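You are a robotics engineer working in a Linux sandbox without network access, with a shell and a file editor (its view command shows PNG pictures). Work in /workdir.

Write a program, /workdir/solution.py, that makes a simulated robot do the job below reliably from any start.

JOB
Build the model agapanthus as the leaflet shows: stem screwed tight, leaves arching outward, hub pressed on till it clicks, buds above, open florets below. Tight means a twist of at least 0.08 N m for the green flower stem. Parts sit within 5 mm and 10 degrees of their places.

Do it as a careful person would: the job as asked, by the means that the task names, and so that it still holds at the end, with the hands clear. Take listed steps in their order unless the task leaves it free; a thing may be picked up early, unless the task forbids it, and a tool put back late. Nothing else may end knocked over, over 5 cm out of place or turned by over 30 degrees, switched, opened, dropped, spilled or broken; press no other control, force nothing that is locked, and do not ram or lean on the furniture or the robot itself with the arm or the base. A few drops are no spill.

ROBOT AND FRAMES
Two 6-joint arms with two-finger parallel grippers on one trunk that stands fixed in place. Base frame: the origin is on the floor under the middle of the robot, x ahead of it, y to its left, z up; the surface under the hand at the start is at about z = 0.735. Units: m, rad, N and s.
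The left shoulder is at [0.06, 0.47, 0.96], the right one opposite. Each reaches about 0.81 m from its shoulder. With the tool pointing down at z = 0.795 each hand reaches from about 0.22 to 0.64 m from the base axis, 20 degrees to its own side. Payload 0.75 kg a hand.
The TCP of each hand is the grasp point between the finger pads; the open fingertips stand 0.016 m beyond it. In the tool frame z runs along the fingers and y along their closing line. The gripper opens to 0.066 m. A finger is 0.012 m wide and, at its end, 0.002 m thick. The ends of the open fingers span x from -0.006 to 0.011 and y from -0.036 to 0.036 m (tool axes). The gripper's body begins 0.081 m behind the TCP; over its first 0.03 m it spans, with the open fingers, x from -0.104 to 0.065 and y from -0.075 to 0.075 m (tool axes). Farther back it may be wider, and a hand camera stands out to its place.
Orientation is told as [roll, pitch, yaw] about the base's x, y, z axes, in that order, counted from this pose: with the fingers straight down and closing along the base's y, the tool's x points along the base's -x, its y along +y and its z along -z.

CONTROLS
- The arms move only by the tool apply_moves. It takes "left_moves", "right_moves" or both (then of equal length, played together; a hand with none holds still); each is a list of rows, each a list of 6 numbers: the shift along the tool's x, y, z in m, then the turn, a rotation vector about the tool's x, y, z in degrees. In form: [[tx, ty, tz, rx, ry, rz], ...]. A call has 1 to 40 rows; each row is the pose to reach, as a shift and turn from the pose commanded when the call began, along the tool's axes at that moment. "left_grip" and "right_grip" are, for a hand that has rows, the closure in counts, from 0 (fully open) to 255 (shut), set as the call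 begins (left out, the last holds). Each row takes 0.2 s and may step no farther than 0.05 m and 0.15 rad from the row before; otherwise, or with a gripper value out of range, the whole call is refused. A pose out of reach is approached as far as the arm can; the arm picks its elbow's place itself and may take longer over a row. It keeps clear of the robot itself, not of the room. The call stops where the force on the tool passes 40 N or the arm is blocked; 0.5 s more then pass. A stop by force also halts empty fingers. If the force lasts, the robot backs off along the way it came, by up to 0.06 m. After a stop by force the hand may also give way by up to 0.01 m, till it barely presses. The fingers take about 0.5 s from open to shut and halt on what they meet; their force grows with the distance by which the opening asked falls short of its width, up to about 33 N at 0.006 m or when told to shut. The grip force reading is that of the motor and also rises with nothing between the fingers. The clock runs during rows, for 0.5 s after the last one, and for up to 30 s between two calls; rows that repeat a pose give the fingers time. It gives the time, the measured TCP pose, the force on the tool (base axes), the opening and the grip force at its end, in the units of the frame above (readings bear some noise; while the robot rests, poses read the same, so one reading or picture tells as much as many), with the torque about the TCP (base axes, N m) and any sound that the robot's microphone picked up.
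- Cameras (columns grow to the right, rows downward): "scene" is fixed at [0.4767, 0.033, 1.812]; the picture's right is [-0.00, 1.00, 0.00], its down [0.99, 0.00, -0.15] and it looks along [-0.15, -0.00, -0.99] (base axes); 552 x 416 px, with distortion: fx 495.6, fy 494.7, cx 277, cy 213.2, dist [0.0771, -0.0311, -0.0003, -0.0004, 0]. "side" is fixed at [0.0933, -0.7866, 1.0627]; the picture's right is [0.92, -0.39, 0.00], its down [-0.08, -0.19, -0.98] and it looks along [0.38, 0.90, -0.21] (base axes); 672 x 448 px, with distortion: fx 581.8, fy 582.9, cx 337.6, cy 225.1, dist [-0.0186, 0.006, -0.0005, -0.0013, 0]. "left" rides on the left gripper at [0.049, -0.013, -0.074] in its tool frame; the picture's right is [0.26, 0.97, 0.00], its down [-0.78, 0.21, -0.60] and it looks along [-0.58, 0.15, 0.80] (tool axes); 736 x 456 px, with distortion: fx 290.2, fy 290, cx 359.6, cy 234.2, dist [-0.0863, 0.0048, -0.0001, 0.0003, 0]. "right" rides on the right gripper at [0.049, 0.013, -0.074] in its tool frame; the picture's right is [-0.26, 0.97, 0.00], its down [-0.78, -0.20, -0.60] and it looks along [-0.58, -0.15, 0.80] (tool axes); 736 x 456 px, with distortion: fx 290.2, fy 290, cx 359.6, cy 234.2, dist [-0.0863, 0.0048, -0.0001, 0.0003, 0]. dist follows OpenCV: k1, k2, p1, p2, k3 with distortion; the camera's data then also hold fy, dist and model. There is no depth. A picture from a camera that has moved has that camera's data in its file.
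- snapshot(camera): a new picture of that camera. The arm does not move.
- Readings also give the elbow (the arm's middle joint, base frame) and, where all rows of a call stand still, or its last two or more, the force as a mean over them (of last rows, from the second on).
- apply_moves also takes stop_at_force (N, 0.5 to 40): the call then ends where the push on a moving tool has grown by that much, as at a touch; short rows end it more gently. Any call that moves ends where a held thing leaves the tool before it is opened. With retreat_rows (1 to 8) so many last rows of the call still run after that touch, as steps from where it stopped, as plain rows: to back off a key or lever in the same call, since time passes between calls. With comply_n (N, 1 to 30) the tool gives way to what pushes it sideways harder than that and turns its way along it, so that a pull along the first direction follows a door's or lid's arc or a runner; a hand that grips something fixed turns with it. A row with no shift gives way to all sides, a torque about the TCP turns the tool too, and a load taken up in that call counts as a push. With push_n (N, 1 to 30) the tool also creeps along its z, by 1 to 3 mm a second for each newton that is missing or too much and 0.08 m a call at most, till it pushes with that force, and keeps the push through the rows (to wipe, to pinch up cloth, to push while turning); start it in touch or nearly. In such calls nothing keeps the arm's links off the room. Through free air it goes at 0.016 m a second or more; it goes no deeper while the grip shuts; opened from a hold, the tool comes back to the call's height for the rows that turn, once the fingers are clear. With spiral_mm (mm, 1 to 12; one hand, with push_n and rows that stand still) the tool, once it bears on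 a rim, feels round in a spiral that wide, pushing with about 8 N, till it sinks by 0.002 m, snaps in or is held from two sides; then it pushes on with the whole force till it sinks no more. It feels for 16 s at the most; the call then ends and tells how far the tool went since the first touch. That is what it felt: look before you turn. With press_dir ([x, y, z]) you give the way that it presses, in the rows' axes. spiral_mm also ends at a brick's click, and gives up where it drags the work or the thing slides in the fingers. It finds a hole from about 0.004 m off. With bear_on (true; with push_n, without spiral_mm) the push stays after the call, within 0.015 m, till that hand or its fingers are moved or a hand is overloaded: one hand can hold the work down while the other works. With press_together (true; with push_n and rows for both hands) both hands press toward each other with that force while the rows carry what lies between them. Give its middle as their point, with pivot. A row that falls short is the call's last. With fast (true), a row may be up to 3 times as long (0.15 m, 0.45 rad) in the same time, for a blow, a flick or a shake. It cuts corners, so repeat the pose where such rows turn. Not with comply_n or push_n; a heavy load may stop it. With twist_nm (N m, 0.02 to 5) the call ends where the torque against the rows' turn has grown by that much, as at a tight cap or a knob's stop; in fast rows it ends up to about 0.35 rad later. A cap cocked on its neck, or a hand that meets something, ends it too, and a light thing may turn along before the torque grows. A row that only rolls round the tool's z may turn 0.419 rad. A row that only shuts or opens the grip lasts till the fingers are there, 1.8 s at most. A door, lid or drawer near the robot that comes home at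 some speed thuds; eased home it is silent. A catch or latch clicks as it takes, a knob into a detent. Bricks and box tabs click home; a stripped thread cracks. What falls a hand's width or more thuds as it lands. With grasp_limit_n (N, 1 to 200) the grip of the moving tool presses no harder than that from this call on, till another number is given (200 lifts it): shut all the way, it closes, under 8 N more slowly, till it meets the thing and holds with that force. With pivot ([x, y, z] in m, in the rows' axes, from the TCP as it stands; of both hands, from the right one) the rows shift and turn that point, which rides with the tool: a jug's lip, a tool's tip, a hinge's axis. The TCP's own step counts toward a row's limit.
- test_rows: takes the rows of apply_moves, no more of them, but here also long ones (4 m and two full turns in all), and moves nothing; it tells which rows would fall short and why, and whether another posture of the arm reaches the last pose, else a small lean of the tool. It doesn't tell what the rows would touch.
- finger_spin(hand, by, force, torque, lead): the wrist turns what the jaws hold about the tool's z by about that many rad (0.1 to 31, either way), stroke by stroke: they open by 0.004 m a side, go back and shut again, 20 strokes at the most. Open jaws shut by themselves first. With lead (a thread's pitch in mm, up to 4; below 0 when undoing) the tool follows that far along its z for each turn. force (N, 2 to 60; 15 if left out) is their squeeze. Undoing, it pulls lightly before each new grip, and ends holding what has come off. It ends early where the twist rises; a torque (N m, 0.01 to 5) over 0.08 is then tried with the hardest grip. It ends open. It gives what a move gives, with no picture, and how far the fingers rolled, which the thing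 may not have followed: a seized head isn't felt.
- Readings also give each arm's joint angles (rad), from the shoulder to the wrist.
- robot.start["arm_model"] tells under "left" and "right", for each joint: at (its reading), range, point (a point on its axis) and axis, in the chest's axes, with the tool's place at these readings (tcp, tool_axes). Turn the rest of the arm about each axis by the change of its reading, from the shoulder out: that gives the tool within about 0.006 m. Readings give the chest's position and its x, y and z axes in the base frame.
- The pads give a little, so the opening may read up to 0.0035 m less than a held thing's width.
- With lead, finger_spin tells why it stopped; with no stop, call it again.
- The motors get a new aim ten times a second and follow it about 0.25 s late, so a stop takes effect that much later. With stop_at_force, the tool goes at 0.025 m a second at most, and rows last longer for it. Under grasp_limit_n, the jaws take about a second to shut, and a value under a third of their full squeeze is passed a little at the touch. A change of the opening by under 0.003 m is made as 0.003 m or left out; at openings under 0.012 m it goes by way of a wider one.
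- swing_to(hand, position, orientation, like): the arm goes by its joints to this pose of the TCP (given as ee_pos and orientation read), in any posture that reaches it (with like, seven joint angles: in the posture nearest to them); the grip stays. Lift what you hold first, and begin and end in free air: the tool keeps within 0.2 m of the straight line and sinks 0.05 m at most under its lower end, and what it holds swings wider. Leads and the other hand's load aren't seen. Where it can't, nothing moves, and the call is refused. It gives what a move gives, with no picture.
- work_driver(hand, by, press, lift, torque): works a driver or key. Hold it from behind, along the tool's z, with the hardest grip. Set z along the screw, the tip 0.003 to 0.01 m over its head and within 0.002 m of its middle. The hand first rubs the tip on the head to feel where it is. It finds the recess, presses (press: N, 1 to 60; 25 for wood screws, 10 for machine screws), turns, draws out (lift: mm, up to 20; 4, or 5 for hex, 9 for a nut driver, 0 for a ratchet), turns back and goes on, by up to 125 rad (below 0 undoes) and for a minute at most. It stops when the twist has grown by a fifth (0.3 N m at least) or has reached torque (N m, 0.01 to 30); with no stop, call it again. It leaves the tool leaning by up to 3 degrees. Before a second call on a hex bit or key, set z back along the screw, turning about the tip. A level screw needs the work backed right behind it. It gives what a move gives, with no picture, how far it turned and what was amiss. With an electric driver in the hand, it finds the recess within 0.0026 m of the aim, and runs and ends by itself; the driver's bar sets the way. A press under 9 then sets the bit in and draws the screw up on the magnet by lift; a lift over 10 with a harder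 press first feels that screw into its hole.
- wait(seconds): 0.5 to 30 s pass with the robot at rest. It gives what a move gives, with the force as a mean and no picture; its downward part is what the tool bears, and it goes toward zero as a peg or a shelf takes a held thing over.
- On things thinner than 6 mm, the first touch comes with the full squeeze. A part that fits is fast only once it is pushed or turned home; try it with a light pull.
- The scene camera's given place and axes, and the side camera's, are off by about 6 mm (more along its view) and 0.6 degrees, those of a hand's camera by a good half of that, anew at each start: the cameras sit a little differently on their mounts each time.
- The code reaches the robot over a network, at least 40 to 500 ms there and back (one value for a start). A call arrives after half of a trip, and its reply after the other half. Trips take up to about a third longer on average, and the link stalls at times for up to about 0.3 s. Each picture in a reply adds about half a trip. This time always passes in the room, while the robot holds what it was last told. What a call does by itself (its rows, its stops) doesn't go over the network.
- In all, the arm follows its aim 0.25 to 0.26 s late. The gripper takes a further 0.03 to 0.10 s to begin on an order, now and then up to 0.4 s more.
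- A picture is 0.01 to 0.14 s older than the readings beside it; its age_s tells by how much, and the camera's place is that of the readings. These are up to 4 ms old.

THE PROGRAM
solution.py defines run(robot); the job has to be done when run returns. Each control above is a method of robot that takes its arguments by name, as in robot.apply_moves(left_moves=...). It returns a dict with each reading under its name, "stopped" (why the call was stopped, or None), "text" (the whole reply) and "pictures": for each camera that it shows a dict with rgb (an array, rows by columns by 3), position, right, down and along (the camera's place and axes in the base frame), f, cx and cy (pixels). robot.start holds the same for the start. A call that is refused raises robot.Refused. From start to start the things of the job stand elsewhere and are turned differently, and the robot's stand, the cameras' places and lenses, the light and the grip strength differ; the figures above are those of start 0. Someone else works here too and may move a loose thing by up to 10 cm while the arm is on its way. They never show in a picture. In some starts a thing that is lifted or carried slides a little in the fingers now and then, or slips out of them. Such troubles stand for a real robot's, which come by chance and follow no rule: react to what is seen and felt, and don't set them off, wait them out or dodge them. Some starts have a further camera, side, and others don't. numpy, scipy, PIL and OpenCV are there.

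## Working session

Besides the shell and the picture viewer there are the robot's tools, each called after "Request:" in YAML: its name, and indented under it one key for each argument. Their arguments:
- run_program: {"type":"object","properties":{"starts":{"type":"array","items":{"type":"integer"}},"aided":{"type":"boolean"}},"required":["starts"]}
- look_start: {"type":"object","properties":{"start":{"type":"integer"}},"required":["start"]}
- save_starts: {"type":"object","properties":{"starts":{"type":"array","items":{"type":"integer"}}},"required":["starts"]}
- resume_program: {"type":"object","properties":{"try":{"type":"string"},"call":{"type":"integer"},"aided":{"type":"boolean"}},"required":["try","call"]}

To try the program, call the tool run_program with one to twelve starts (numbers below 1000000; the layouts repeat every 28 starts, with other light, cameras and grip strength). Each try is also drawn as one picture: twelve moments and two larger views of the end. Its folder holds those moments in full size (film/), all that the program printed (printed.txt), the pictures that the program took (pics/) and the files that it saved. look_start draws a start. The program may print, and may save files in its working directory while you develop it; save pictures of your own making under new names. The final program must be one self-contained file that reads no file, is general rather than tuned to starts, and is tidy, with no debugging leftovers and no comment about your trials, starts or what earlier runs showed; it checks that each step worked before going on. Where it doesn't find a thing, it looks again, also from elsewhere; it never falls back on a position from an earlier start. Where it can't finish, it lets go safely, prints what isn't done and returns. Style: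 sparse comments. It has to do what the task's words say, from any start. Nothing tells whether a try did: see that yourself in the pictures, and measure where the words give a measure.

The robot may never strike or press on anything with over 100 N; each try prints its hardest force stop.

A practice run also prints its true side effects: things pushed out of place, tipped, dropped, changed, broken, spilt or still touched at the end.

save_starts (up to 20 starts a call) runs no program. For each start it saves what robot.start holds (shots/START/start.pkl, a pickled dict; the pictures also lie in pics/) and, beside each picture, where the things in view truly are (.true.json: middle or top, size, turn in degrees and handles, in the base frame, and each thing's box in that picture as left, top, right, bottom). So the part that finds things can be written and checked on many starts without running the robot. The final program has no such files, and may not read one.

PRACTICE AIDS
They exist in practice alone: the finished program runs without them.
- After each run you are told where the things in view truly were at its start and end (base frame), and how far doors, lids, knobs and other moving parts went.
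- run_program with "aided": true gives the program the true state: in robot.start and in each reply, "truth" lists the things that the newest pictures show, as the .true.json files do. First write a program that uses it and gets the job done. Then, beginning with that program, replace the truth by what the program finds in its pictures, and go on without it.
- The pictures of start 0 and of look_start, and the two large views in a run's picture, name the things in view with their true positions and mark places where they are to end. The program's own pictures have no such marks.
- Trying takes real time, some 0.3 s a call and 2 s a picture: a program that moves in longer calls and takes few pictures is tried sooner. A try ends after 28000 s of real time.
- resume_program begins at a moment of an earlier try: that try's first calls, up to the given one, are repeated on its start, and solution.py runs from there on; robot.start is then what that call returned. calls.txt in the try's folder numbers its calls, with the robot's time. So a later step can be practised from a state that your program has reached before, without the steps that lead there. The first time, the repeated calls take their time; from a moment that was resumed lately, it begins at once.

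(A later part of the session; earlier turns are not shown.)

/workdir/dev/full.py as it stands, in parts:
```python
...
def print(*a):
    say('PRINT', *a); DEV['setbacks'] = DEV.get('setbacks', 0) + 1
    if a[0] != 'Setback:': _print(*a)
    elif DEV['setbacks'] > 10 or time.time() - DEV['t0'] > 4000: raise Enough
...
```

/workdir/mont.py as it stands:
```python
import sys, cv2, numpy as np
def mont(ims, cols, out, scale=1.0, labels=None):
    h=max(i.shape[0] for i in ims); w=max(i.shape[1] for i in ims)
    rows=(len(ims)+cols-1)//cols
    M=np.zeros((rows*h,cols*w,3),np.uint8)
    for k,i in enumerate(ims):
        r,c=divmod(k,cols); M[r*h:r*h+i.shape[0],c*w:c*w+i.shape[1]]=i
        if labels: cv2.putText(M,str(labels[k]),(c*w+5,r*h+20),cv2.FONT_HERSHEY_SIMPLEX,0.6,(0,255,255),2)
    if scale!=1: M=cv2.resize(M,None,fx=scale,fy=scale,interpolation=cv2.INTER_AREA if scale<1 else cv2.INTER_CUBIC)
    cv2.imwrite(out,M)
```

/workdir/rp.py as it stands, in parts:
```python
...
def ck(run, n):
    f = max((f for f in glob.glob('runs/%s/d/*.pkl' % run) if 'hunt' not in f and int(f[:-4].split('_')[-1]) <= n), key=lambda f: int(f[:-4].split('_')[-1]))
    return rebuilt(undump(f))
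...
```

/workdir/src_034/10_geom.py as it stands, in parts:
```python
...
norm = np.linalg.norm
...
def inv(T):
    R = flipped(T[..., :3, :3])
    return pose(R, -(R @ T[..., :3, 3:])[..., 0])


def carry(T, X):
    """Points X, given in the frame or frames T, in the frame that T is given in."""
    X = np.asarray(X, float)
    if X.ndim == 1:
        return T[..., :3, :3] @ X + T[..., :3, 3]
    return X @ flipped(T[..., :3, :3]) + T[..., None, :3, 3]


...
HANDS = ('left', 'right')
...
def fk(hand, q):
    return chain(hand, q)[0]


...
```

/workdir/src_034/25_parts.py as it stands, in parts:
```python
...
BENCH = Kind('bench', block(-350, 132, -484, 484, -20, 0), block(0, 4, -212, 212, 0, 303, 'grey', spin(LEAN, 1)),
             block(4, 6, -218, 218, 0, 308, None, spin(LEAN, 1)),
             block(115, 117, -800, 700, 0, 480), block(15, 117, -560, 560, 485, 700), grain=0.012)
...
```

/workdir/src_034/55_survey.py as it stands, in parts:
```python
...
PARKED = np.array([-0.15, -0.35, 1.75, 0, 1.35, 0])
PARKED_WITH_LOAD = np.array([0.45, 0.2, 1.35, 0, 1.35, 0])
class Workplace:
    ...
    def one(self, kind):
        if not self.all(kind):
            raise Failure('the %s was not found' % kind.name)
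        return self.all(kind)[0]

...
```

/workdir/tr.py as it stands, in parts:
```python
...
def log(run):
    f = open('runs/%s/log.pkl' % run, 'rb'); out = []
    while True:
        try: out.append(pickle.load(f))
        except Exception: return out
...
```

```bash
cd /workdir && grep -l "left the tool" runs/03*/trace.txt | while read f; do echo "== $f"; grep -h -A6 "PRINT.*left the tool" $f | grep "PRINT\|FORGET\|heard" | cut -c1-140; done; cat src/45_grips.py src/40_plan.py
```

```text
== runs/030_start1/trace.txt
[387 t610 w587 c31] PRINT Setback: the right arm stopped: stopped in row 16 (right hand): the held thing left the tool; the commanded pose i
== runs/030_start4/trace.txt
[1436 t1772 w2517 c135] PRINT Setback: the right arm stopped: stopped in row 6 (right hand): the held thing left the tool; the commanded pos
[1438 t1775 w2521 c135] FORGET leaf [370.9 -94.8 781.2] z[-0.01 -0.07  1.  ] yaw -100
[2492 t2852 w4357 c223] PRINT Setback: the right arm stopped: stopped in row 7 (right hand): the held thing left the tool; the commanded pos
[2495 t2857 w4362 c223] FORGET leaf [374.  -98.1 783.3] z[-0.02 -0.06  1.  ] yaw -100
[2523 t2907 w4418 c225] PRINT Setback: the right arm stopped: stopped in row 7 (right hand): the held thing left the tool; the commanded pos
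[2526 t2912 w4422 c225] FORGET leaf [372.  -95.6 784.3] z[-0.02 -0.07  1.  ] yaw -100
[2596 t3021 w4572 c232] PRINT Setback: the right arm stopped: stopped in row 7 (right hand): the held thing left the tool; the commanded pos
[2599 t3026 w4576 c232] FORGET leaf [373.1 -98.4 782.2] z[-0.01 -0.06  1.  ] yaw -101
== runs/031_start10/trace.txt
[69 t176 w213 c22] PRINT Setback: the left arm stopped: stopped in row 8 (left hand): the held thing left the tool; the commanded pose is no
[72 t182 w218 c22] FORGET hub [322.6 -34.3 761.8] z[ 0. -0.  1.] yaw 154
== runs/031_start14/trace.txt
[124 t259 w348 c25] PRINT Setback: the right arm stopped: stopped in row 14 (right hand): the held thing left the tool; the commanded pose i
[127 t264 w354 c25] FORGET stem [384.4  15.6 959. ] z[0.28 0.18 0.94] yaw 89
== runs/034_start11/trace.txt
[900 t1439 w2180 c89] PRINT Setback: the left arm stopped: stopped in row 15 (left hand): the held thing left the tool; the commanded pose i
[901 t1441 w2182 c89] wait {'heard': 'thud, thud'}
[903 t1444 w2184 c89] FORGET bud [ 453.1  158.3 1161.3] z[-0.55  0.29  0.78] yaw -64


# ------------------------------------------------------------------- grips

Grip = namedtuple('Grip', 'tool width opening force dislike inserts')
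BACKS = np.array([0.036, 0.016, 0])
APPROACH = shift(-np.outer(BACKS, EZ))
HOVER = 0.016
GENTLY = 4
ACROSS = [sign * lean for sign in (1, -1) for lean in range(45, 136, 15)]


def pinches(at, width, leans, turns=(0,), dislike=0.0, play=10, force=200, within=np.eye(4), inserts=True):
    """Grips on a point of a part (mm), with the fingers leaning from its axis and turned about it (degrees).

    A positive lean puts the hand's camera on the side of the part's foot.
    """
    point = within @ shift(np.array(at) / 1000)
    return [Grip(point @ spin(np.radians(turn)) @ spin(np.radians(lean), 1) @ spin(np.pi, 0) @ shift(-PAD),
                 width / 1000, (width + play) / 1000, force, dislike, inserts) for lean in leans for turn in turns]


def fingertips(at, width, dislike, turns=(0,), back=2.5, within=np.eye(4), inserts=False):
    """Shallow grips, for a part that lies close to the table."""
    return [grip._replace(tool=grip.tool @ shift(-back / 1000 * EZ)) for lean in ACROSS
            for grip in pinches(at, width, (lean,), turns, dislike + abs(abs(lean) - 90) / 60, 5, 15, within, inserts and 45 < lean < 110)]


def on_blade(outward, height, slope):
    return shift(np.array([outward, 0, height]) / 1000) @ spin(np.radians(slope), 1)


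GRIPS = {
    STEM: (pinches((0, 0, 120), 13.2, (0,)) + pinches((0, 0, 110), 13.2, (30, 50, 70, 90), dislike=0.3)
           + pinches((0, 0, 60), 13.2, (50, 70, 90), dislike=0.3)
           + pinches((0, 0, 55), 13.2, (-125, -90, -55, 110, 130), dislike=0.5, inserts=False)),
    LEAF: (pinches((0, 0, 32), 2.8, (55, 65, 80, 95), (90, 270))
           + pinches((2, 0, 46), 18.7, (20, 35, 50, 65), (0,), 0.3, force=GENTLY)
           + pinches((5.7, 0, 59), 20, (0, 15, 30, 45), (0, 180), 0.6, force=GENTLY)
           + pinches((17, 0, 76.6), 20, (0, 15, 30), (0, 180), 1.2, force=GENTLY)
           + pinches((0, 0, 0), 2.4, (55, 75, 95), (90, 270), 0.8, within=on_blade(11.3, 67.9, 33))
           + pinches((0, 0, 0), 2.2, (-90, 60, 90, 120), (90, 270), 0.5, within=on_blade(25.5, 82.5, 56), inserts=False)
           + pinches((0, 0, 28), 2.8, (-120, -90, -60, 120), (90, 270), 0.5, inserts=False)),
    HUB: ([grip for tube in FLORET_TUBES for grip in pinches((0, 0, 24), 9.2, (-25, -10, 10, 30, 50), play=8, within=tube)]
          + pinches((0, 0, 6), 14.6, (110, 140, 180), range(0, 360, 36), 0.5, inserts=False)),
    BUD: (pinches((0, 0, 32), 4.4, (45, 55, 65, 80, 95)) + pinches((0, 0, 63), 13.7, (0, 25, 50, 75), dislike=0.8, force=15)
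          + pinches((0, 0, 63), 13.7, (-120, -90, -60, 100, 125), dislike=0.8, force=15, inserts=False)),
    FLORET: (pinches((0, 0, 30), 4.5, (55, 65, 80, 95, 110), dislike=0.2, play=9)
             + pinches((0, 0, 51), 12.2, (80, 95, 110), dislike=0.6, force=15, play=9)
             + pinches((0, 0, 51), 12.2, (-130, -105, -80, 130), dislike=0.6, force=15, play=9, inserts=False)
             + pinches((0, 0, 30), 4.5, (-130, -95, -60, 130), dislike=0.6, play=9, inserts=False)
             + pinches((0, 0, 10), 4.5, (90, 135), dislike=1.0, play=9, inserts=False)),
}
PICKING_GRIPS = {
    STEM: fingertips((0, 0, 28), 13.2, 1.5) + fingertips((0, 0, 6.7), 24.8, 2),
    LEAF: (fingertips((0, 0, 30), 2.8, 1.5, (90, 270), 6) + fingertips((0, 0, 0), 2.2, 1.5, (90, 270), 6, on_blade(25.5, 82.5, 56))
           + [grip for at, width in (((0, 0, 22), 15.2), ((2, 0, 46), 18.7), ((11.3, 0, 67.9), 20), ((34, 0, 88.3), 18.1))
              for grip in pinches(at, width, range(-165, 180, 30), (0, 180), 1.5, play=8, force=GENTLY, inserts=False)]),
    BUD: fingertips((0, 0, 63), 13.7, 1.2) + fingertips((0, 0, 35), 4.4, 1.5, inserts=True),
    FLORET: (fingertips((0, 0, 53), 12.4, 1.2, inserts=True) + fingertips((0, 0, 35), 4.5, 1.5, inserts=True)
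             + fingertips((0, 0, 15), 4.5, 2)),
}
STUD = pinches((0, 0, 48), 5.9, (0, 15, 30, 45), range(0, 360, 15))
SHAFT = GRIPS[STEM][:1]
COLLAR = pinches((0, 0, 9), 24.8, (45, 55, 65), force=24)
CROWN = [grip for lean in (0, 10, 20) for grip in pinches((0, 0, 60), 0, (lean,), range(0, 360, 30), lean / 20, play=0)]


def effort(calibration, poses):
    """The joint angles for short runs of tool poses, and how awkward each run is."""
    q, stretch = calibration.joints(poses)
    ease = comfort(q, stretch).min(-1)
    usable = (ease > 0) & (np.ptp(q, axis=-2).max(-1) < 0.9)
    return q, np.where(usable, (1 - ease) ** 2 + 0.1 * np.abs(q[..., 0, 3::2]).sum(-1), np.inf)


def tightness(gaps):
    return np.where(gaps > 0, 3 * ramp(gaps, 0.009, 0) ** 2, np.inf)


def turned(T, kind):
    """All poses that look the same as the poses T."""
    turns = spin(np.radians(np.arange(0, 360, 10 if kind.round else 360)))
    return (np.reshape(T, (-1, 1, 4, 4)) @ turns).reshape(-1, 4, 4)


class Visit:
    """The best way for a hand to come up to a part in one of some poses, and to shift it from there along `ways`."""

    def __init__(self, arm, room, grip, parts, ways):
        at = (parts @ grip.tool)[:, None]
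        q, costs = effort(arm.calibration, np.concatenate([at @ APPROACH, shift(ways) @ at], 1))
        balls, checked = hand_balls(grip.opening, grip.width), np.isinf(costs)
        while not checked[costs.argmin()]:
            some = [n for n in np.argsort(costs) if not checked[n]][:4]
            gaps = room.clearance(at[some, 0], balls)
            if (gaps > 0).any():
                gaps[gaps > 0] = room.arm_clearance(arm.calibration, q[some][gaps > 0], balls).min(-1)
            costs[some] += tightness(gaps)
            checked[some] = True
        self.arm, self.pattern, self.choice = arm, grip, costs.argmin()
        self.cost, self.postures = costs.min(), q[self.choice]
        self.grip = grip._replace(tool=inv(parts[0]) @ at[self.choice, 0])


# ---------------------------------------------------- clearance and routes

STAND = Mesh(block(-100, 195, -620, 620, 760, 840), *[block(-40, 150, y - 85, y + 85, 840, 985) for y in (-470, 470)], grain=0.015)
LEVERS = np.array([0.6, 0.6, 0.45, 0.2, 0.22, 0.12])
HORIZON = 0.03


class Failure(Exception):
    """A step didn't work out."""


class Blocked(Failure):
    """There is no free way."""


class Lost(Failure):
    def __init__(self, thing):
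        super().__init__('the %s is not where it should be' % thing.kind.name)
        self.thing = thing


def comfort(q, stretch):
    """How far postures are from the arm's limits: positive if usable, 1 if well inside."""
    limits = np.minimum(q - Q_LOW, Q_HIGH - q).min(-1)
    return np.min([(limits - 0.1) / 0.25, (0.595 - stretch) / 0.03, (stretch - 0.22) / 0.05,
                   (q[..., 4] - 0.25) / 0.3, (1.85 - q[..., 4]) / 0.1, np.ones_like(stretch)], 0)


def distance(a, b):
    return norm((a - b) * LEVERS, axis=-1)


class Room:
    """Clouds of points that an arm has to keep clear of."""

    def __init__(self, clouds, floor=TABLE):
        self.tree = cKDTree(np.concatenate([STAND.skin, *clouds]), 32, balanced_tree=False)
        self.floor = floor

    def gaps(self, centres, radii):
        gaps = np.minimum(centres[..., 2] - self.floor - radii, HORIZON)
        for group in (radii <= 0.016, radii > 0.016):
            if group.any():
                near = self.tree.query(centres[..., group, :], distance_upper_bound=HORIZON + radii[group].max())[0]
                gaps[..., group] = np.minimum(gaps[..., group], near - radii[group])
        return gaps

    def clearance(self, T, balls):
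        return self.gaps(carry(T, balls[:, :3]), balls[:, 3]).min(-1)

    def arm_clearance(self, calibration, q, balls):
        tool, elbow, wrist = chain(calibration.hand, q + calibration.zeros)
        forearm = wrist[..., None, :] + np.linspace(0, 0.8, 6)[:, None] * (elbow - wrist)[..., None, :]
        return np.minimum(self.clearance(calibration.base @ tool, balls), self.gaps(forearm, np.full(6, 0.042)).min(-1))


class Route:
    """The search for an arm's way between two postures. The farther from both, the more clearance it keeps."""

    def __init__(self, room, calibration, ends, balls):
        self.room, self.calibration, self.ends, self.balls = room, calibration, np.array(ends), balls
        self.at_ends, self.tools, self.margin = self.gaps(self.ends), calibration.tool(self.ends), 0.018

    def gaps(self, q):
        return self.room.arm_clearance(self.calibration, q, self.balls)

    @staticmethod
    def leg(a, b):
        return np.linspace(a, b, 2 + int(np.abs((b - a) * LEVERS).sum() / 0.014))[1:]

    def advance(self, a, b):
        """The posture b if the straight way to it is free, else one well before the obstacle."""
        way = self.leg(a, b)
        for first in range(0, len(way), 16):
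            q = way[first:first + 16]
            away = norm(self.calibration.tool(q)[:, None, :3, 3] - self.tools[:, :3, 3], axis=2)
            blocked = self.gaps(q) < np.minimum((self.at_ends - 0.003 + 8 * self.margin * away).min(1), self.margin)
            if blocked.any():
                return np.r_[[a], way][int(0.6 * (first + blocked.argmax()))]
        return b

    def beside(self, q, rng):
        """A posture drawn back and up from q, or one anywhere around it."""
        T = shift(rng.random(3) ** 2 * [-0.06, 0, 0.2]) @ self.calibration.tool(q) @ shift(-0.1 * rng.random() * EZ)
        drawn, stretch = self.calibration.joints(T)
        if stretch > 0.6 or rng.random() < 0.4:
            drawn = q + rng.random() * (0.12 * rng.normal(size=6) / LEVERS - [0, 0.3, 0, 0, 0, 0])
        return np.clip(drawn, [-1, -1.2, 0.5, -3, 0.2, -3], [2, 1.15, 2.6, 3, 1.85, 3])

    def corners(self, rng):
        """Grows ways from both ends till they meet."""
        trees = [[[end]] for end in self.ends]

        def grow(tree, q):
            way = min(tree, key=lambda way: distance(way[-1], q))
            tree.append(way + [self.advance(way[-1], q)])
            return tree[-1][-1]

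        for attempt in range(240):
            self.margin = 0.018 if attempt < 80 else 0.008
            own, other = trees[attempt % 2], trees[1 - attempt % 2]
            q = grow(own, self.beside(own[rng.integers(len(own))][-1], rng)) if attempt else own[0][0]
            if grow(other, q) is q:
                return trees[0][-1] + trees[1][-1][-2::-1]
        raise Blocked('no free way for the %s arm' % self.calibration.hand)

    def path(self, rng):
        corners, legs = self.corners(rng), []
        while len(corners) > 1:
            far = next((k for k in range(len(corners) - 1, 1, -1) if self.advance(corners[0], corners[k]) is corners[k]), 1)
            legs.append(self.leg(corners[0], corners[far]))
            corners = corners[far:]
        return np.concatenate(legs)


def viewpoints(calibration, targets, distances, rng, count=1500, lowest=0.15):
    """Postures that show one of the targets in the free part of the hand's picture, and their cameras' poses."""
    height, turn = rng.uniform(lowest, 1, count), rng.uniform(0, 2 * np.pi, count)
    back = np.c_[np.sqrt(1 - height[:, None] ** 2) * np.c_[np.cos(turn), np.sin(turn)], height]
    eye = rng.choice(np.atleast_2d(targets), count) + rng.uniform(*distances, (count, 1)) * back
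    sight = np.c_[rng.uniform(-0.3, 0.3, count), rng.uniform(-0.45, -0.25, count), np.ones(count)]
    camera = pose(frame(-back, rng.normal(size=(count, 3))) @ flipped(frame(sight, EX)), eye)
    q, stretch = calibration.joints(camera @ inv(calibration.mount))
    usable = comfort(q, stretch) > 0
    return q[usable], camera[usable]
```

```bash
cd /workdir && cat tr.py | head -30; python tr.py 034_start11 bud 897 899 900 901 902 903 905 908 | cut -c1-600; sed -n 895,905p runs/034_start11/calls.txt | cut -c1-300
```

```text
import pickle, sys
def log(run):
    f = open('runs/%s/log.pkl' % run, 'rb'); out = []
    while True:
        try: out.append(pickle.load(f))
        except Exception: return out
if __name__ == '__main__':
    L = log(sys.argv[1])
    for n in sys.argv[3:]:
        d = next(d for d in L[::-1] if d['n'] <= int(n) and d.get('truth'))
        print(d['n'], *[{k: v for k, v in t.items() if k not in ('name', 'box')} for t in d['truth'] if sys.argv[2] in t['name']], sep='\n  ')
897
  {'centre': [0.381, 0.548, 0.818], 'size': [0.014, 0.013, 0.078], 'yaw': -90.0, 'tilt': 1, 'foot_top_z': [0.78, 0.857]}
  {'centre': [0.354, 0.195, 0.979], 'size': [0.014, 0.013, 0.078], 'yaw': -115.0, 'tilt': 38, 'foot_top_z': [0.944, 1.015]}
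  {'centre': [0.36, 0.139, 0.979], 'size': [0.014, 0.013, 0.078], 'yaw': -5.0, 'tilt': 38, 'foot_top_z': [0.943, 1.016]}
  {'centre': [0.38, 0.353, 0.778], 'size': [0.014, 0.013, 0.078], 'yaw': -90.0, 'tilt': 0, 'foot_top_z': [0.739, 0.816]}
  {'centre': [0.377, 0.171, 0.979], 'size': [0.014, 0.013, 0.078], 'yaw': -81.0, 'tilt': 38, 'foot_top_z': [0.945, 1.014]}
  {'centre': [0.346, 0.17, 0.989], 'size': [0.014, 0.013, 0.078], 'yaw': -142.0, 'tilt': 7, 'foot_top_z': [0.949, 1.028]}
899
  {'centre': [0.38, 0.548, 0.82], 'size': [0.014, 0.013, 0.078], 'yaw': -90.0, 'tilt': 0, 'foot_top_z': [0.781, 0.858]}
  {'centre': [0.354, 0.195, 0.979], 'size': [0.014, 0.013, 0.078], 'yaw': -115.0, 'tilt': 38, 'foot_top_z': [0.944, 1.015]}
  {'centre': [0.36, 0.139, 0.979], 'size': [0.014, 0.013, 0.078], 'yaw': -5.0, 'tilt': 38, 'foot_top_z': [0.943, 1.016]}
  {'centre': [0.38, 0.353, 0.778], 'size': [0.014, 0.013, 0.078], 'yaw': -90.0, 'tilt': 0, 'foot_top_z': [0.739, 0.816]}
  {'centre': [0.377, 0.171, 0.979], 'size': [0.014, 0.013, 0.078], 'yaw': -81.0, 'tilt': 38, 'foot_top_z': [0.945, 1.014]}
  {'centre': [0.346, 0.17, 0.989], 'size': [0.014, 0.013, 0.078], 'yaw': -142.0, 'tilt': 7, 'foot_top_z': [0.949, 1.028]}
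900
  {'centre': [-0.034, 0.516, 0.065], 'size': [0.014, 0.013, 0.078], 'yaw': -142.0, 'tilt': 60, 'foot_top_z': [0.037, 0.092]}
  {'centre': [0.354, 0.195, 0.979], 'size': [0.014, 0.013, 0.078], 'yaw': -115.0, 'tilt': 38, 'foot_top_z': [0.944, 1.015]}
  {'centre': [0.36, 0.139, 0.979], 'size': [0.014, 0.013, 0.078], 'yaw': -5.0, 'tilt': 38, 'foot_top_z': [0.943, 1.016]}
  {'centre': [0.38, 0.353, 0.778], 'size': [0.014, 0.013, 0.078], 'yaw': -90.0, 'tilt': 0, 'foot_top_z': [0.739, 0.816]}
  {'centre': [0.377, 0.171, 0.979], 'size': [0.014, 0.013, 0.078], 'yaw': -81.0, 'tilt': 38, 'foot_top_z': [0.945, 1.014]}
  {'centre': [0.346, 0.17, 0.989], 'size': [0.014, 0.013, 0.078], 'yaw': -142.0, 'tilt': 7, 'foot_top_z': [0.949, 1.028]}
901
  {'centre': [-0.224, 1.14, 0.005], 'size': [0.014, 0.013, 0.078], 'yaw': 171.0, 'tilt': 86, 'foot_top_z': [-0.007, 0.017]}
  {'centre': [0.354, 0.195, 0.979], 'size': [0.014, 0.013, 0.078], 'yaw': -115.0, 'tilt': 38, 'foot_top_z': [0.944, 1.015]}
  {'centre': [0.36, 0.139, 0.979], 'size': [0.014, 0.013, 0.078], 'yaw': -5.0, 'tilt': 38, 'foot_top_z': [0.943, 1.016]}
  {'centre': [0.38, 0.353, 0.778], 'size': [0.014, 0.013, 0.078], 'yaw': -90.0, 'tilt': 0, 'foot_top_z': [0.739, 0.816]}
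  {'centre': [0.377, 0.171, 0.979], 'size': [0.014, 0.013, 0.078], 'yaw': -81.0, 'tilt': 38, 'foot_top_z': [0.945, 1.014]}
  {'centre': [0.346, 0.17, 0.989], 'size': [0.014, 0.013, 0.078], 'yaw': -142.0, 'tilt': 7, 'foot_top_z': [0.949, 1.028]}
902
  {'centre': [-0.224, 1.14, 0.005], 'size': [0.014, 0.013, 0.078], 'yaw': 171.0, 'tilt': 86, 'foot_top_z': [-0.007, 0.017]}
  {'centre': [0.354, 0.195, 0.979], 'size': [0.014, 0.013, 0.078], 'yaw': -115.0, 'tilt': 38, 'foot_top_z': [0.944, 1.015]}
  {'centre': [0.36, 0.139, 0.979], 'size': [0.014, 0.013, 0.078], 'yaw': -5.0, 'tilt': 38, 'foot_top_z': [0.943, 1.016]}
  {'centre': [0.38, 0.353, 0.778], 'size': [0.014, 0.013, 0.078], 'yaw': -90.0, 'tilt': 0, 'foot_top_z': [0.739, 0.816]}
  {'centre': [0.377, 0.171, 0.979], 'size': [0.014, 0.013, 0.078], 'yaw': -81.0, 'tilt': 38, 'foot_top_z': [0.945, 1.014]}
  {'centre': [0.346, 0.17, 0.989], 'size': [0.014, 0.013, 0.078], 'yaw': -142.0, 'tilt': 7, 'foot_top_z': [0.949, 1.028]}
903
  {'centre': [-0.224, 1.14, 0.005], 'size': [0.014, 0.013, 0.078], 'yaw': 171.0, 'tilt': 86, 'foot_top_z': [-0.007, 0.017]}
  {'centre': [0.354, 0.195, 0.979], 'size': [0.014, 0.013, 0.078], 'yaw': -115.0, 'tilt': 38, 'foot_top_z': [0.944, 1.015]}
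  {'centre': [0.36, 0.139, 0.979], 'size': [0.014, 0.013, 0.078], 'yaw': -5.0, 'tilt': 38, 'foot_top_z': [0.943, 1.016]}
  {'centre': [0.38, 0.353, 0.778], 'size': [0.014, 0.013, 0.078], 'yaw': -90.0, 'tilt': 0, 'foot_top_z': [0.739, 0.816]}
  {'centre': [0.377, 0.171, 0.979], 'size': [0.014, 0.013, 0.078], 'yaw': -81.0, 'tilt': 38, 'foot_top_z': [0.945, 1.014]}
  {'centre': [0.346, 0.17, 0.989], 'size': [0.014, 0.013, 0.078], 'yaw': -142.0, 'tilt': 7, 'foot_top_z': [0.949, 1.028]}
905
  {'centre': [-0.224, 1.14, 0.005], 'size': [0.014, 0.013, 0.078], 'yaw': 171.0, 'tilt': 86, 'foot_top_z': [-0.007, 0.017]}
  {'centre': [0.354, 0.195, 0.979], 'size': [0.014, 0.013, 0.078], 'yaw': -115.0, 'tilt': 38, 'foot_top_z': [0.944, 1.015]}
  {'centre': [0.36, 0.139, 0.979], 'size': [0.014, 0.013, 0.078], 'yaw': -5.0, 'tilt': 38, 'foot_top_z': [0.943, 1.016]}
  {'centre': [0.38, 0.353, 0.778], 'size': [0.014, 0.013, 0.078], 'yaw': -90.0, 'tilt': 0, 'foot_top_z': [0.739, 0.816]}
  {'centre': [0.377, 0.171, 0.979], 'size': [0.014, 0.013, 0.078], 'yaw': -81.0, 'tilt': 38, 'foot_top_z': [0.945, 1.014]}
  {'centre': [0.346, 0.17, 0.989], 'size': [0.014, 0.013, 0.078], 'yaw': -142.0, 'tilt': 7, 'foot_top_z': [0.949, 1.028]}
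908
  {'centre': [-0.224, 1.14, 0.005], 'size': [0.014, 0.013, 0.078], 'yaw': 171.0, 'tilt': 86, 'foot_top_z': [-0.007, 0.017]}
  {'centre': [0.354, 0.195, 0.979], 'size': [0.014, 0.013, 0.078], 'yaw': -115.0, 'tilt': 38, 'foot_top_z': [0.944, 1.015]}
  {'centre': [0.36, 0.139, 0.979], 'size': [0.014, 0.013, 0.078], 'yaw': -5.0, 'tilt': 38, 'foot_top_z': [0.943, 1.016]}
  {'centre': [0.38, 0.353, 0.778], 'size': [0.014, 0.013, 0.078], 'yaw': -90.0, 'tilt': 0, 'foot_top_z': [0.739, 0.816]}
  {'centre': [0.377, 0.171, 0.979], 'size': [0.014, 0.013, 0.078], 'yaw': -81.0, 'tilt': 38, 'foot_top_z': [0.945, 1.014]}
  {'centre': [0.346, 0.17, 0.989], 'size': [0.014, 0.013, 0.078], 'yaw': -142.0, 'tilt': 7, 'foot_top_z': [0.949, 1.028]}
895 1428.2 s apply_moves
896 1431.1 s apply_moves
897 1431.3 s snapshot
898 1434.7 s apply_moves
899 1434.9 s snapshot
900 1438.9 s apply_moves
901 1440.6 s wait
902 1441.8 s apply_moves
903 1444.2 s apply_moves
904 1445.2 s apply_moves
905 1446.1 s swing_to
```

```bash
cd /workdir && cat rp.py | head -40; cat > t43.py <<'EOF'
import sys, numpy as np
from tr import log
from scipy.spatial.transform import Rotation as R
np.set_printoptions(precision=3, suppress=True, linewidth=200)
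L = log(sys.argv[1]); n = int(sys.argv[2]); hand = sys.argv[3]
a, b = L[n - 2], L[n - 1]
D = np.diag([-1, 1, -1.0])
R0 = R.from_euler('xyz', a[hand + '_orientation']).as_matrix() @ D; p0 = np.array(a[hand + '_ee_pos'])
for k, r in enumerate(b['args'][hand + '_moves']):
    Rk = R0 @ R.from_rotvec(np.radians(r[3:])).as_matrix()
    print(k + 1, p0 + R0 @ r[:3], Rk[:, 2], p0 + R0 @ r[:3] + 0.072 * Rk[:, 2])
print(b[hand + '_ee_pos'], b[hand + '_opening'], b['text'][:900])
EOF
python t43.py 034_start11 900 left
```

```text
from off import *
import json, sys
from tr import log
class Fake:
    class Refused(Exception): pass
    def __init__(s, run): s.run = run; s.L = {d['n']: d for d in log(run)}; s.n = 0; S = [n for n, d in s.L.items() if d['call'] == 'snapshot']; P = sorted((f for f in glob.glob('runs/%s/pics/*.png' % run) if '/000_' not in f), key=lambda f: int(f.split('/')[-1].split('_')[0])); s.files = dict(zip(S[::-1], P[::-1]))
    def pic(s, n, cam):
        base = s.files[n][:-4]; assert base.endswith(cam); p = json.load(open(base + '.json')); p['rgb'] = cv2.imread(base + '.png')[..., ::-1].copy(); return p
    def snapshot(s, camera): s.n += 1; return {'pictures': {camera: s.pic(s.n, camera)}}
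    def look(s, body, last):
        """views of the run of snapshots that ends at call `last`"""
        n = last
        while s.L[n]['call'] == 'snapshot': n -= 1
        body.robot = s; body.read(s.L[n]); cams = []
        for k in range(last, n, -1):
            if s.L[k]['args']['camera'] in cams: break
            cams.insert(0, s.L[k]['args']['camera'])
        s.n = last - len(cams); return body.look(*cams)
def ck(run, n):
    f = max((f for f in glob.glob('runs/%s/d/*.pkl' % run) if 'hunt' not in f and int(f[:-4].split('_')[-1]) <= n), key=lambda f: int(f[:-4].split('_')[-1]))
    return rebuilt(undump(f))
def tagged(run, tag, lo, hi):
    return [n for l in open('runs/%s/trace.txt' % run) if l[0] == '[' and ('] ' + tag) in l and lo <= (n := int(l[1:].split()[0])) <= hi]Traceback (most recent call last):
  File "/workdir/t43.py", line 8, in <module>
    R0 = R.from_euler('xyz', a[hand + '_orientation']).as_matrix() @ D; p0 = np.array(a[hand + '_ee_pos'])
                             ~^^^^^^^^^^^^^^^^^^^^^^^
KeyError: 'left_orientation'
```

```bash
cd /workdir && sed -i "s/^a, b = .*/b = L[n - 1]; a = next(d for d in L[n - 2::-1] if 'left_ee_pos' in d)/" t43.py && python t43.py 034_start11 900 left
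```

```text
1 [0.407 0.529 0.875] [ 0.06  -0.006 -0.998] [0.412 0.528 0.803]
2 [0.431 0.506 0.898] [ 0.107  0.003 -0.994] [0.439 0.506 0.826]
3 [0.451 0.481 0.922] [ 0.155  0.005 -0.988] [0.462 0.482 0.851]
4 [0.467 0.454 0.946] [ 0.202  0.001 -0.979] [0.481 0.454 0.876]
5 [0.479 0.426 0.971] [ 0.247 -0.009 -0.969] [0.497 0.426 0.902]
6 [0.487 0.397 0.997] [ 0.291 -0.024 -0.956] [0.508 0.396 0.928]
7 [0.491 0.368 1.024] [ 0.333 -0.045 -0.942] [0.515 0.365 0.956]
8 [0.492 0.34  1.05 ] [ 0.372 -0.07  -0.925] [0.519 0.334 0.984]
9 [0.489 0.311 1.077] [ 0.408 -0.1   -0.907] [0.518 0.304 1.012]
10 [0.483 0.284 1.104] [ 0.441 -0.134 -0.887] [0.514 0.274 1.04 ]
11 [0.473 0.258 1.131] [ 0.47  -0.172 -0.866] [0.507 0.245 1.069]
12 [0.46  0.233 1.159] [ 0.495 -0.214 -0.842] [0.496 0.218 1.098]
13 [0.444 0.211 1.186] [ 0.516 -0.258 -0.817] [0.481 0.192 1.127]
14 [0.426 0.19  1.213] [ 0.532 -0.306 -0.79 ] [0.464 0.168 1.156]
15 [0.405 0.173 1.24 ] [ 0.543 -0.355 -0.761] [0.444 0.147 1.185]
16 [0.382 0.158 1.267] [ 0.548 -0.407 -0.731] [0.421 0.128 1.214]
17 [0.357 0.146 1.294] [ 0.548 -0.46  -0.698] [0.396 0.113 1.243]
18 [0.331 0.137 1.32 ] [ 0.542 -0.515 -0.664] [0.37  0.1   1.272]
19 [0.333 0.127 1.296] [ 0.52  -0.472 -0.711] [0.37  0.093 1.245]
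20 [0.334 0.117 1.272] [ 0.498 -0.426 -0.755] [0.37  0.087 1.218]
21 [0.334 0.11  1.234] [ 0.468 -0.334 -0.818] [0.368 0.086 1.175]
22 [0.332 0.105 1.195] [ 0.437 -0.23  -0.87 ] [0.364 0.088 1.133]
23 [0.329 0.103 1.158] [ 0.408 -0.117 -0.905] [0.358 0.094 1.093]
24 [0.324 0.103 1.122] [ 0.382 -0.001 -0.924] [0.351 0.103 1.056]
25 [0.317 0.107 1.089] [ 0.361  0.117 -0.925] [0.343 0.115 1.023]
26 [0.311 0.111 1.065] [ 0.349  0.21  -0.913] [0.337 0.126 0.999]
27 [0.306 0.116 1.043] [ 0.34   0.297 -0.892] [0.33  0.138 0.979]
28 [0.302 0.12  1.032] [ 0.337  0.344 -0.877] [0.327 0.145 0.969]
29 [0.301 0.121 1.028] [ 0.336  0.359 -0.871] [0.325 0.147 0.965]
30 [0.301 0.121 1.027] [ 0.336  0.364 -0.869] [0.325 0.148 0.964]
31 [0.301 0.121 1.027] [ 0.336  0.364 -0.869] [0.325 0.148 0.964]
32 [0.302 0.121 1.036] [ 0.343  0.339 -0.876] [0.327 0.145 0.973]
[0.4126, 0.1744, 1.2187] 0.0 t: 1438.9
left_ee_pos: [0.4126, 0.1744, 1.2187]
left_orientation: [0.211, -0.64, -0.852]
left_force: [0.1, -0.1, -2.3]
left_ft_torque: [-0.04, -0.04, -0.02]
left_opening: 0.0
left_gripper_force: 0.1
left_joint angles: [0.768, 0.01, 0.0, 1.164, -0.166, 1.318, -0.026]
left_elbow: [0.1049, 0.4271, 1.2588]
right_ee_pos: [0.1929, 0.1358, 0.999]
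right_orientation: [-1.791, 1.102, 1.868]
right_force: [-0.8, -0.5, -1.2]
right_ft_torque: [0.01, -0.02, -0.05]
right_opening: 0.066
right_gripper_force: 0.1
right_joint angles: [1.653, 0.784, 0.0, 1.314, -1.876, 1.272, -0.517]
right_elbow: [0.0389, -0.2169, 1.1301]
left joints allow a turn about the tool's z of: [2.967, -2.967]
chest position: [0.0, -0.0001, 0.9599]
chest axes: [[1.0, 0.0, 0.0], [0.0, 1.0, 0.0], [0.0, 0.0, 1.0]]
heard: thud
stopped in row 15 (left hand): the held thing left the tool; the commanded pose is now the measured one
```

```bash
cd /workdir && cat src/58_planner.py; grep -h "PASS" runs/034*/trace.txt runs/033*/trace.txt | cut -d']' -f2- | tr '\n' ';' | cut -c1-2500; cat > t44.py <<'EOF'
from off import *
for h in HANDS: print(fk(h, PARKED_WITH_LOAD)[:3], fk(h, PARKED)[:3, 3])
EOF
python t44.py
```

```text
# ---------------------------------------------------------------- planning

Meeting = namedtuple('Meeting', 'giver posture grip')
HANDOVER, DEAREST = 2.0, 16.0


def key_of(grip):
    return grip.tool.tobytes(), grip.opening


def at_home(thing):
    return thing.kind in HOMES and thing.T[2, 2] > 0.98


def way_out(thing):
    return thing.T[:3, 2] if thing.T[2, 3] > TABLE + 0.15 else EZ


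class Planner:
    """Works out by which hands and grips a part can get to its seat."""

    def __init__(self, place):
        self.place, self.arms = place, place.arms
        spots = carry(place.one(BENCH).T, place.rng.uniform([-0.27, -0.36, 0.07], [-0.07, 0.3, 0.42], (30000, 3)))
        tools = pose(Rotation.random(len(spots), place.rng).as_matrix(), spots)
        self.in_the_air, self.pairings = {}, {}
        for arm in self.arms.values():
            q, costs = effort(arm.calibration, tools[:, None] @ APPROACH[::2])
            good = (costs < 0.7) & (norm(spots - shoulder(OTHER[arm.hand]), axis=1) < 0.78)
            self.in_the_air[arm] = tools[good], q[good], costs[good] + 3 * (spots[good, 2] - TABLE)

    def takings(self, thing, grips=None, ways=(), along=(), more=()):
        """The visits by which a free hand gets hold of a thing, best first. Unless grips are given, it is to be lifted."""
        room = self.place.room(without=[thing, *along], more=more)
        if grips is None:
            grips = GRIPS[thing.kind] + ([] if at_home(thing) else PICKING_GRIPS.get(thing.kind, []))
            ways = np.outer((0.02, 0.04), way_out(thing))
        visits = [Visit(arm, room, grip, turned(thing.T, thing.kind), np.reshape(ways, (-1, 3)))
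                  for arm in self.arms.values() if not arm.load for grip in grips]
        return sorted((visit for visit in visits if np.isfinite(visit.cost)), key=lambda visit: visit.cost + visit.grip.dislike)

    def taking(self, thing, grips=None, ways=()):
        for visit in self.takings(thing, grips, ways):
            return visit
        raise Blocked('no hand gets at the %s' % thing.kind.name)

    def partners(self, kind, held):
        """The grips that leave room for a hand that holds a part, each with its tool poses and how tight these are."""
        if key_of(held) not in self.pairings:
            hand = Room([cloud_of(hand_meshes(T, held.opening)) for T in APPROACH] + [cloud_of(hand_meshes(np.eye(4), held.width))], -1)
            self.pairings[key_of(held)] = partners = []
            for grip in GRIPS[kind]:
                tools = turned(np.eye(4), kind)[::2] @ grip.tool
                gaps = hand.clearance(inv(held.tool) @ tools[:, None] @ APPROACH, hand_balls(grip.opening)).min(1) - 0.003
                if gaps.max() > 0:
                    partners.append((grip, tools[gaps > 0], tightness(gaps[gaps > 0])))
        return self.pairings[key_of(held)]

    def meeting(self, giver, room, kind, held, grip, tools, crowding):
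        """Where the other hand can take over what the giver holds, or None."""
        taker, balls = giver.other, hand_balls(grip.opening)
        offered, postures, costs = self.in_the_air[giver]
        some = np.nonzero(room.tree.query(offered[:, :3, 3], distance_upper_bound=0.07)[0] > 0.06)[0][:8000 // len(tools)]
        runs, totals = effort(taker.calibration, (offered[some, None] @ inv(held.tool) @ tools)[:, :, None] @ APPROACH[::2])
        totals += costs[some, None] + crowding
        loaded = np.r_[hand_balls(held.opening), load_balls(kind, inv(held.tool))]
        for i, j in zip(*np.unravel_index(np.argsort(totals, None)[:min(80, np.isfinite(totals).sum())], totals.shape)):
            posture = postures[some[i]]
            if (room.arm_clearance(giver.calibration, posture, loaded).min() > 0.015
                    and room.arm_clearance(taker.calibration, runs[i, j], balls).min() > 0.015
                    and Room([cloud_of(giver.meshes(q)[3:]) for q in posture]).arm_clearance(taker.calibration, runs[i, j], balls).min() > 0.015):
                return Meeting(giver, posture[-1], grip._replace(tool=tools[j]))
        return None

    def plan(self, things, seat):
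        """Finds the cheapest chain of holds by which one of the things gets to a seat.

        Returns that thing and the chain's first step, a Visit or a Meeting; or else two Nones.
        """
        room = self.place.room(without=things if len(things) == 1 else ())
        ways = np.outer((seat.depth / 2, seat.depth + HOVER), seat.T[:3, 2])
        placings, reached, queue, numbers = {}, set(), [], itertools.count()

        def placing(arm, grip):
            if (arm, key_of(grip)) not in placings:
                placings[arm, key_of(grip)] = Visit(arm, room, grip, seat.poses, ways)
            return placings[arm, key_of(grip)]

        def offer(cost, arm, grip, *rest):
            to_come = min(placing(arm, grip).cost if grip.inserts else np.inf, HANDOVER + easiest)
            heapq.heappush(queue, (cost + to_come, next(numbers), cost, arm, grip, *rest))

        easiest = min(placing(arm, grip).cost + grip.dislike for arm in self.arms.values() for grip in GRIPS[seat.kind] if grip.inserts)
        for thing in things:
            if thing.holder:
                offer(0, self.arms[thing.holder], self.arms[thing.holder].hold._replace(tool=inv(thing.T)), thing, None, None)
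            for visit in () if thing.holder else self.takings(thing):
                offer(visit.cost + visit.grip.dislike, visit.arm, visit.pattern, thing, visit, None)
        best = DEAREST, None, None
        while queue and queue[0][0] < best[0]:
            cost, arm, grip, thing, first, passing = heapq.heappop(queue)[2:]
            if (arm, key_of(grip)) in reached:
                continue
            meeting = passing and self.meeting(arm.other, room, seat.kind, *passing)
            if meeting or not passing:
                reached.add((arm, key_of(grip)))
                if grip.inserts and cost + placing(arm, grip).cost < best[0]:
                    best = cost + placing(arm, grip).cost, thing, first or meeting or placing(arm, grip)
                for partner, tools, crowding in self.partners(seat.kind, grip) if cost + HANDOVER + easiest < best[0] else ():
                    offer(cost + HANDOVER + partner.dislike + crowding.min(), arm.other, partner,
                          thing, first or meeting, (grip, partner, tools, crowding))
        return best[1:]
 PASS left 3 [0.44 0.1  0.87]; PASS left 3 [ 0.37 -0.02  0.91]; PASS right 2 [ 0.38 -0.14  0.89]; PASS right 0 [ 0.35 -0.11  0.92]; PASS left 35 [0.38 0.01 0.86]; PASS right 0 [ 0.38 -0.14  0.89]; PASS right 34 [ 0.45 -0.02  0.85]; PASS left 40 [0.42 0.04 0.96]; PASS right 14 [ 0.4  -0.11  0.87]; PASS right 34 [ 0.38 -0.02  0.87]; PASS left 40 [0.45 0.   0.89]; PASS right 14 [ 0.33 -0.15  0.89]; PASS left 4 [0.42 0.17 0.97]; PASS left 2 [ 0.51 -0.05  1.04]; PASS left 7 [0.4  0.09 0.89]; PASS right 26 [0.4  0.01 0.93]; PASS left 40 [ 0.43 -0.02  0.87]; PASS right 14 [ 0.36 -0.16  0.88]; PASS right 0 [ 0.34 -0.15  0.91]; PASS left 3 [0.39 0.12 0.82]; PASS left 2 [0.48 0.   1.03]; PASS right 26 [ 0.4  -0.1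   0.88]; PASS right 26 [ 0.4  -0.1   0.88]; PASS right 40 [ 0.51 -0.08  0.87]; PASS left 26 [ 0.45 -0.03  0.98]; PASS right 35 [0.4  0.07 0.87]; PASS left 0 [ 0.47 -0.08  0.98]; PASS left 2 [0.35 0.16 1.01]; PASS left 9 [ 0.53 -0.05  1.  ]; PASS right 17 [ 0.54 -0.05  0.87]; PASS left 0 [0.37 0.24 0.94]; PASS right 0 [ 0.37 -0.09  0.89]; PASS right 6 [ 0.44 -0.02  0.94]; PASS left 35 [0.45 0.06 0.9 ]; PASS right 2 [0.46 0.06 0.87]; PASS right 0 [ 0.35 -0.09  0.85]; PASS right 34 [ 0.35 -0.15  0.9 ]; PASS left 40 [ 0.41 -0.11  0.92]; PASS right 14 [ 0.34 -0.04  0.88]; PASS left 1 [ 0.46 -0.07  0.96]; PASS left 7 [0.4  0.09 0.89]; PASS right 26 [0.4  0.01 0.93]; PASS left 40 [ 0.29 -0.07  0.92]; PASS right 14 [ 0.36 -0.16  0.87]; PASS left 40 [ 0.3  -0.08  0.96]; PASS right 14 [ 0.36 -0.16  0.87]; PASS left 3 [ 0.51 -0.06  0.91]; PASS left 3 [0.49 0.03 1.03]; PASS left 4 [0.39 0.16 0.89]; PASS left 3 [ 0.49 -0.01  0.88];
[[-0.8743  0.435   0.2154  0.4793]
 [ 0.4223  0.9004 -0.1041  0.2674]
 [-0.2392  0.     -0.971   1.0544]] [0.3813 0.5186 1.1285]
[[-0.8743 -0.435   0.2154  0.4793]
 [-0.4223  0.9004  0.1041 -0.2674]
 [-0.2392  0.     -0.971   1.0544]] [ 0.3813 -0.5186  1.1285]
```

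```bash
cd /workdir && cat > t44.py <<'EOF'
from rp import *
D = np.diag([-1, 1, -1.0]); S = []; peaks = []
for run in sys.argv[1:]:
    run = run.split('/')[-1]; b = ck(run, 10**6); B = inv(b.place.one(BENCH).T); a = None; shut = dict.fromkeys(HANDS, False)
    for d in log(run):
        if 'left_ee_pos' not in d: continue
        for h in HANDS:
            if a and shut[h] and a[h + '_opening'] > 0.0003:
                R0 = Rotation.from_euler('xyz', a[h + '_orientation']).as_matrix() @ D
                rows = np.array(d['args'].get(h + '_moves', [[0] * 6]), float)
                P = carry(B, np.array(a[h + '_ee_pos']) + rows[:, :3] @ R0.T)
                S += [(*p, (d['t'] - a['t']) / len(P)) for p in P]
                if norm(P[-1] - P[0]) > 0.1: peaks.append((P[:, 2].max() - max(P[0, 2], P[-1, 2]), min(P[0, 0], P[-1, 0]) - P[:, 0].min(), norm(np.diff(P, axis=0), axis=1).sum() / norm(P[-1] - P[0]), len(P)))
            if h + '_grip' in d['args']: shut[h] = d['args'][h + '_grip'] == 255
        a = d
S = np.array(S); n = len(sys.argv) - 1
print('held s per run', S[:, 3].sum() / n)
H, ze, xe = np.histogram2d(S[:, 2], S[:, 0] + 0.35, [[-1, .1, .2, .3, .4, .5, 1], [-1, 0, .05, .1, .15, .2, 1]], weights=S[:, 3] / n)
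print('rows z', ze, 'cols from edge', xe); print(H.round(0))
print(len(peaks) / n, np.percentile(peaks, [25, 50, 75, 90, 99], axis=0))
EOF
python t44.py runs/034_start{1,2,3,4,6,15,16}
```

```text
held s per run 890.442857142857
rows z [-1.   0.1  0.2  0.3  0.4  0.5  1. ] cols from edge [-1.    0.    0.05  0.1   0.15  0.2   1.  ]
[[  0.   7.  38.  40.  24.  44.]
 [  1.   3. 110.  97.  65.  64.]
 [  5.  47. 101.  95.  49.  20.]
 [  3.   5.  16.  13.  14.  17.]
 [  1.   2.   1.   1.   1.   2.]
 [  1.   0.   0.   0.   1.   1.]]
23.285714285714285 [[ 0.0006  0.0003  1.1629 17.5   ]
 [ 0.0432  0.0038  1.5031 26.    ]
 [ 0.1256  0.047   2.078  36.5   ]
 [ 0.2083  0.0871  2.8244 40.    ]
 [ 0.3555  0.1856  4.5306 40.    ]]
```

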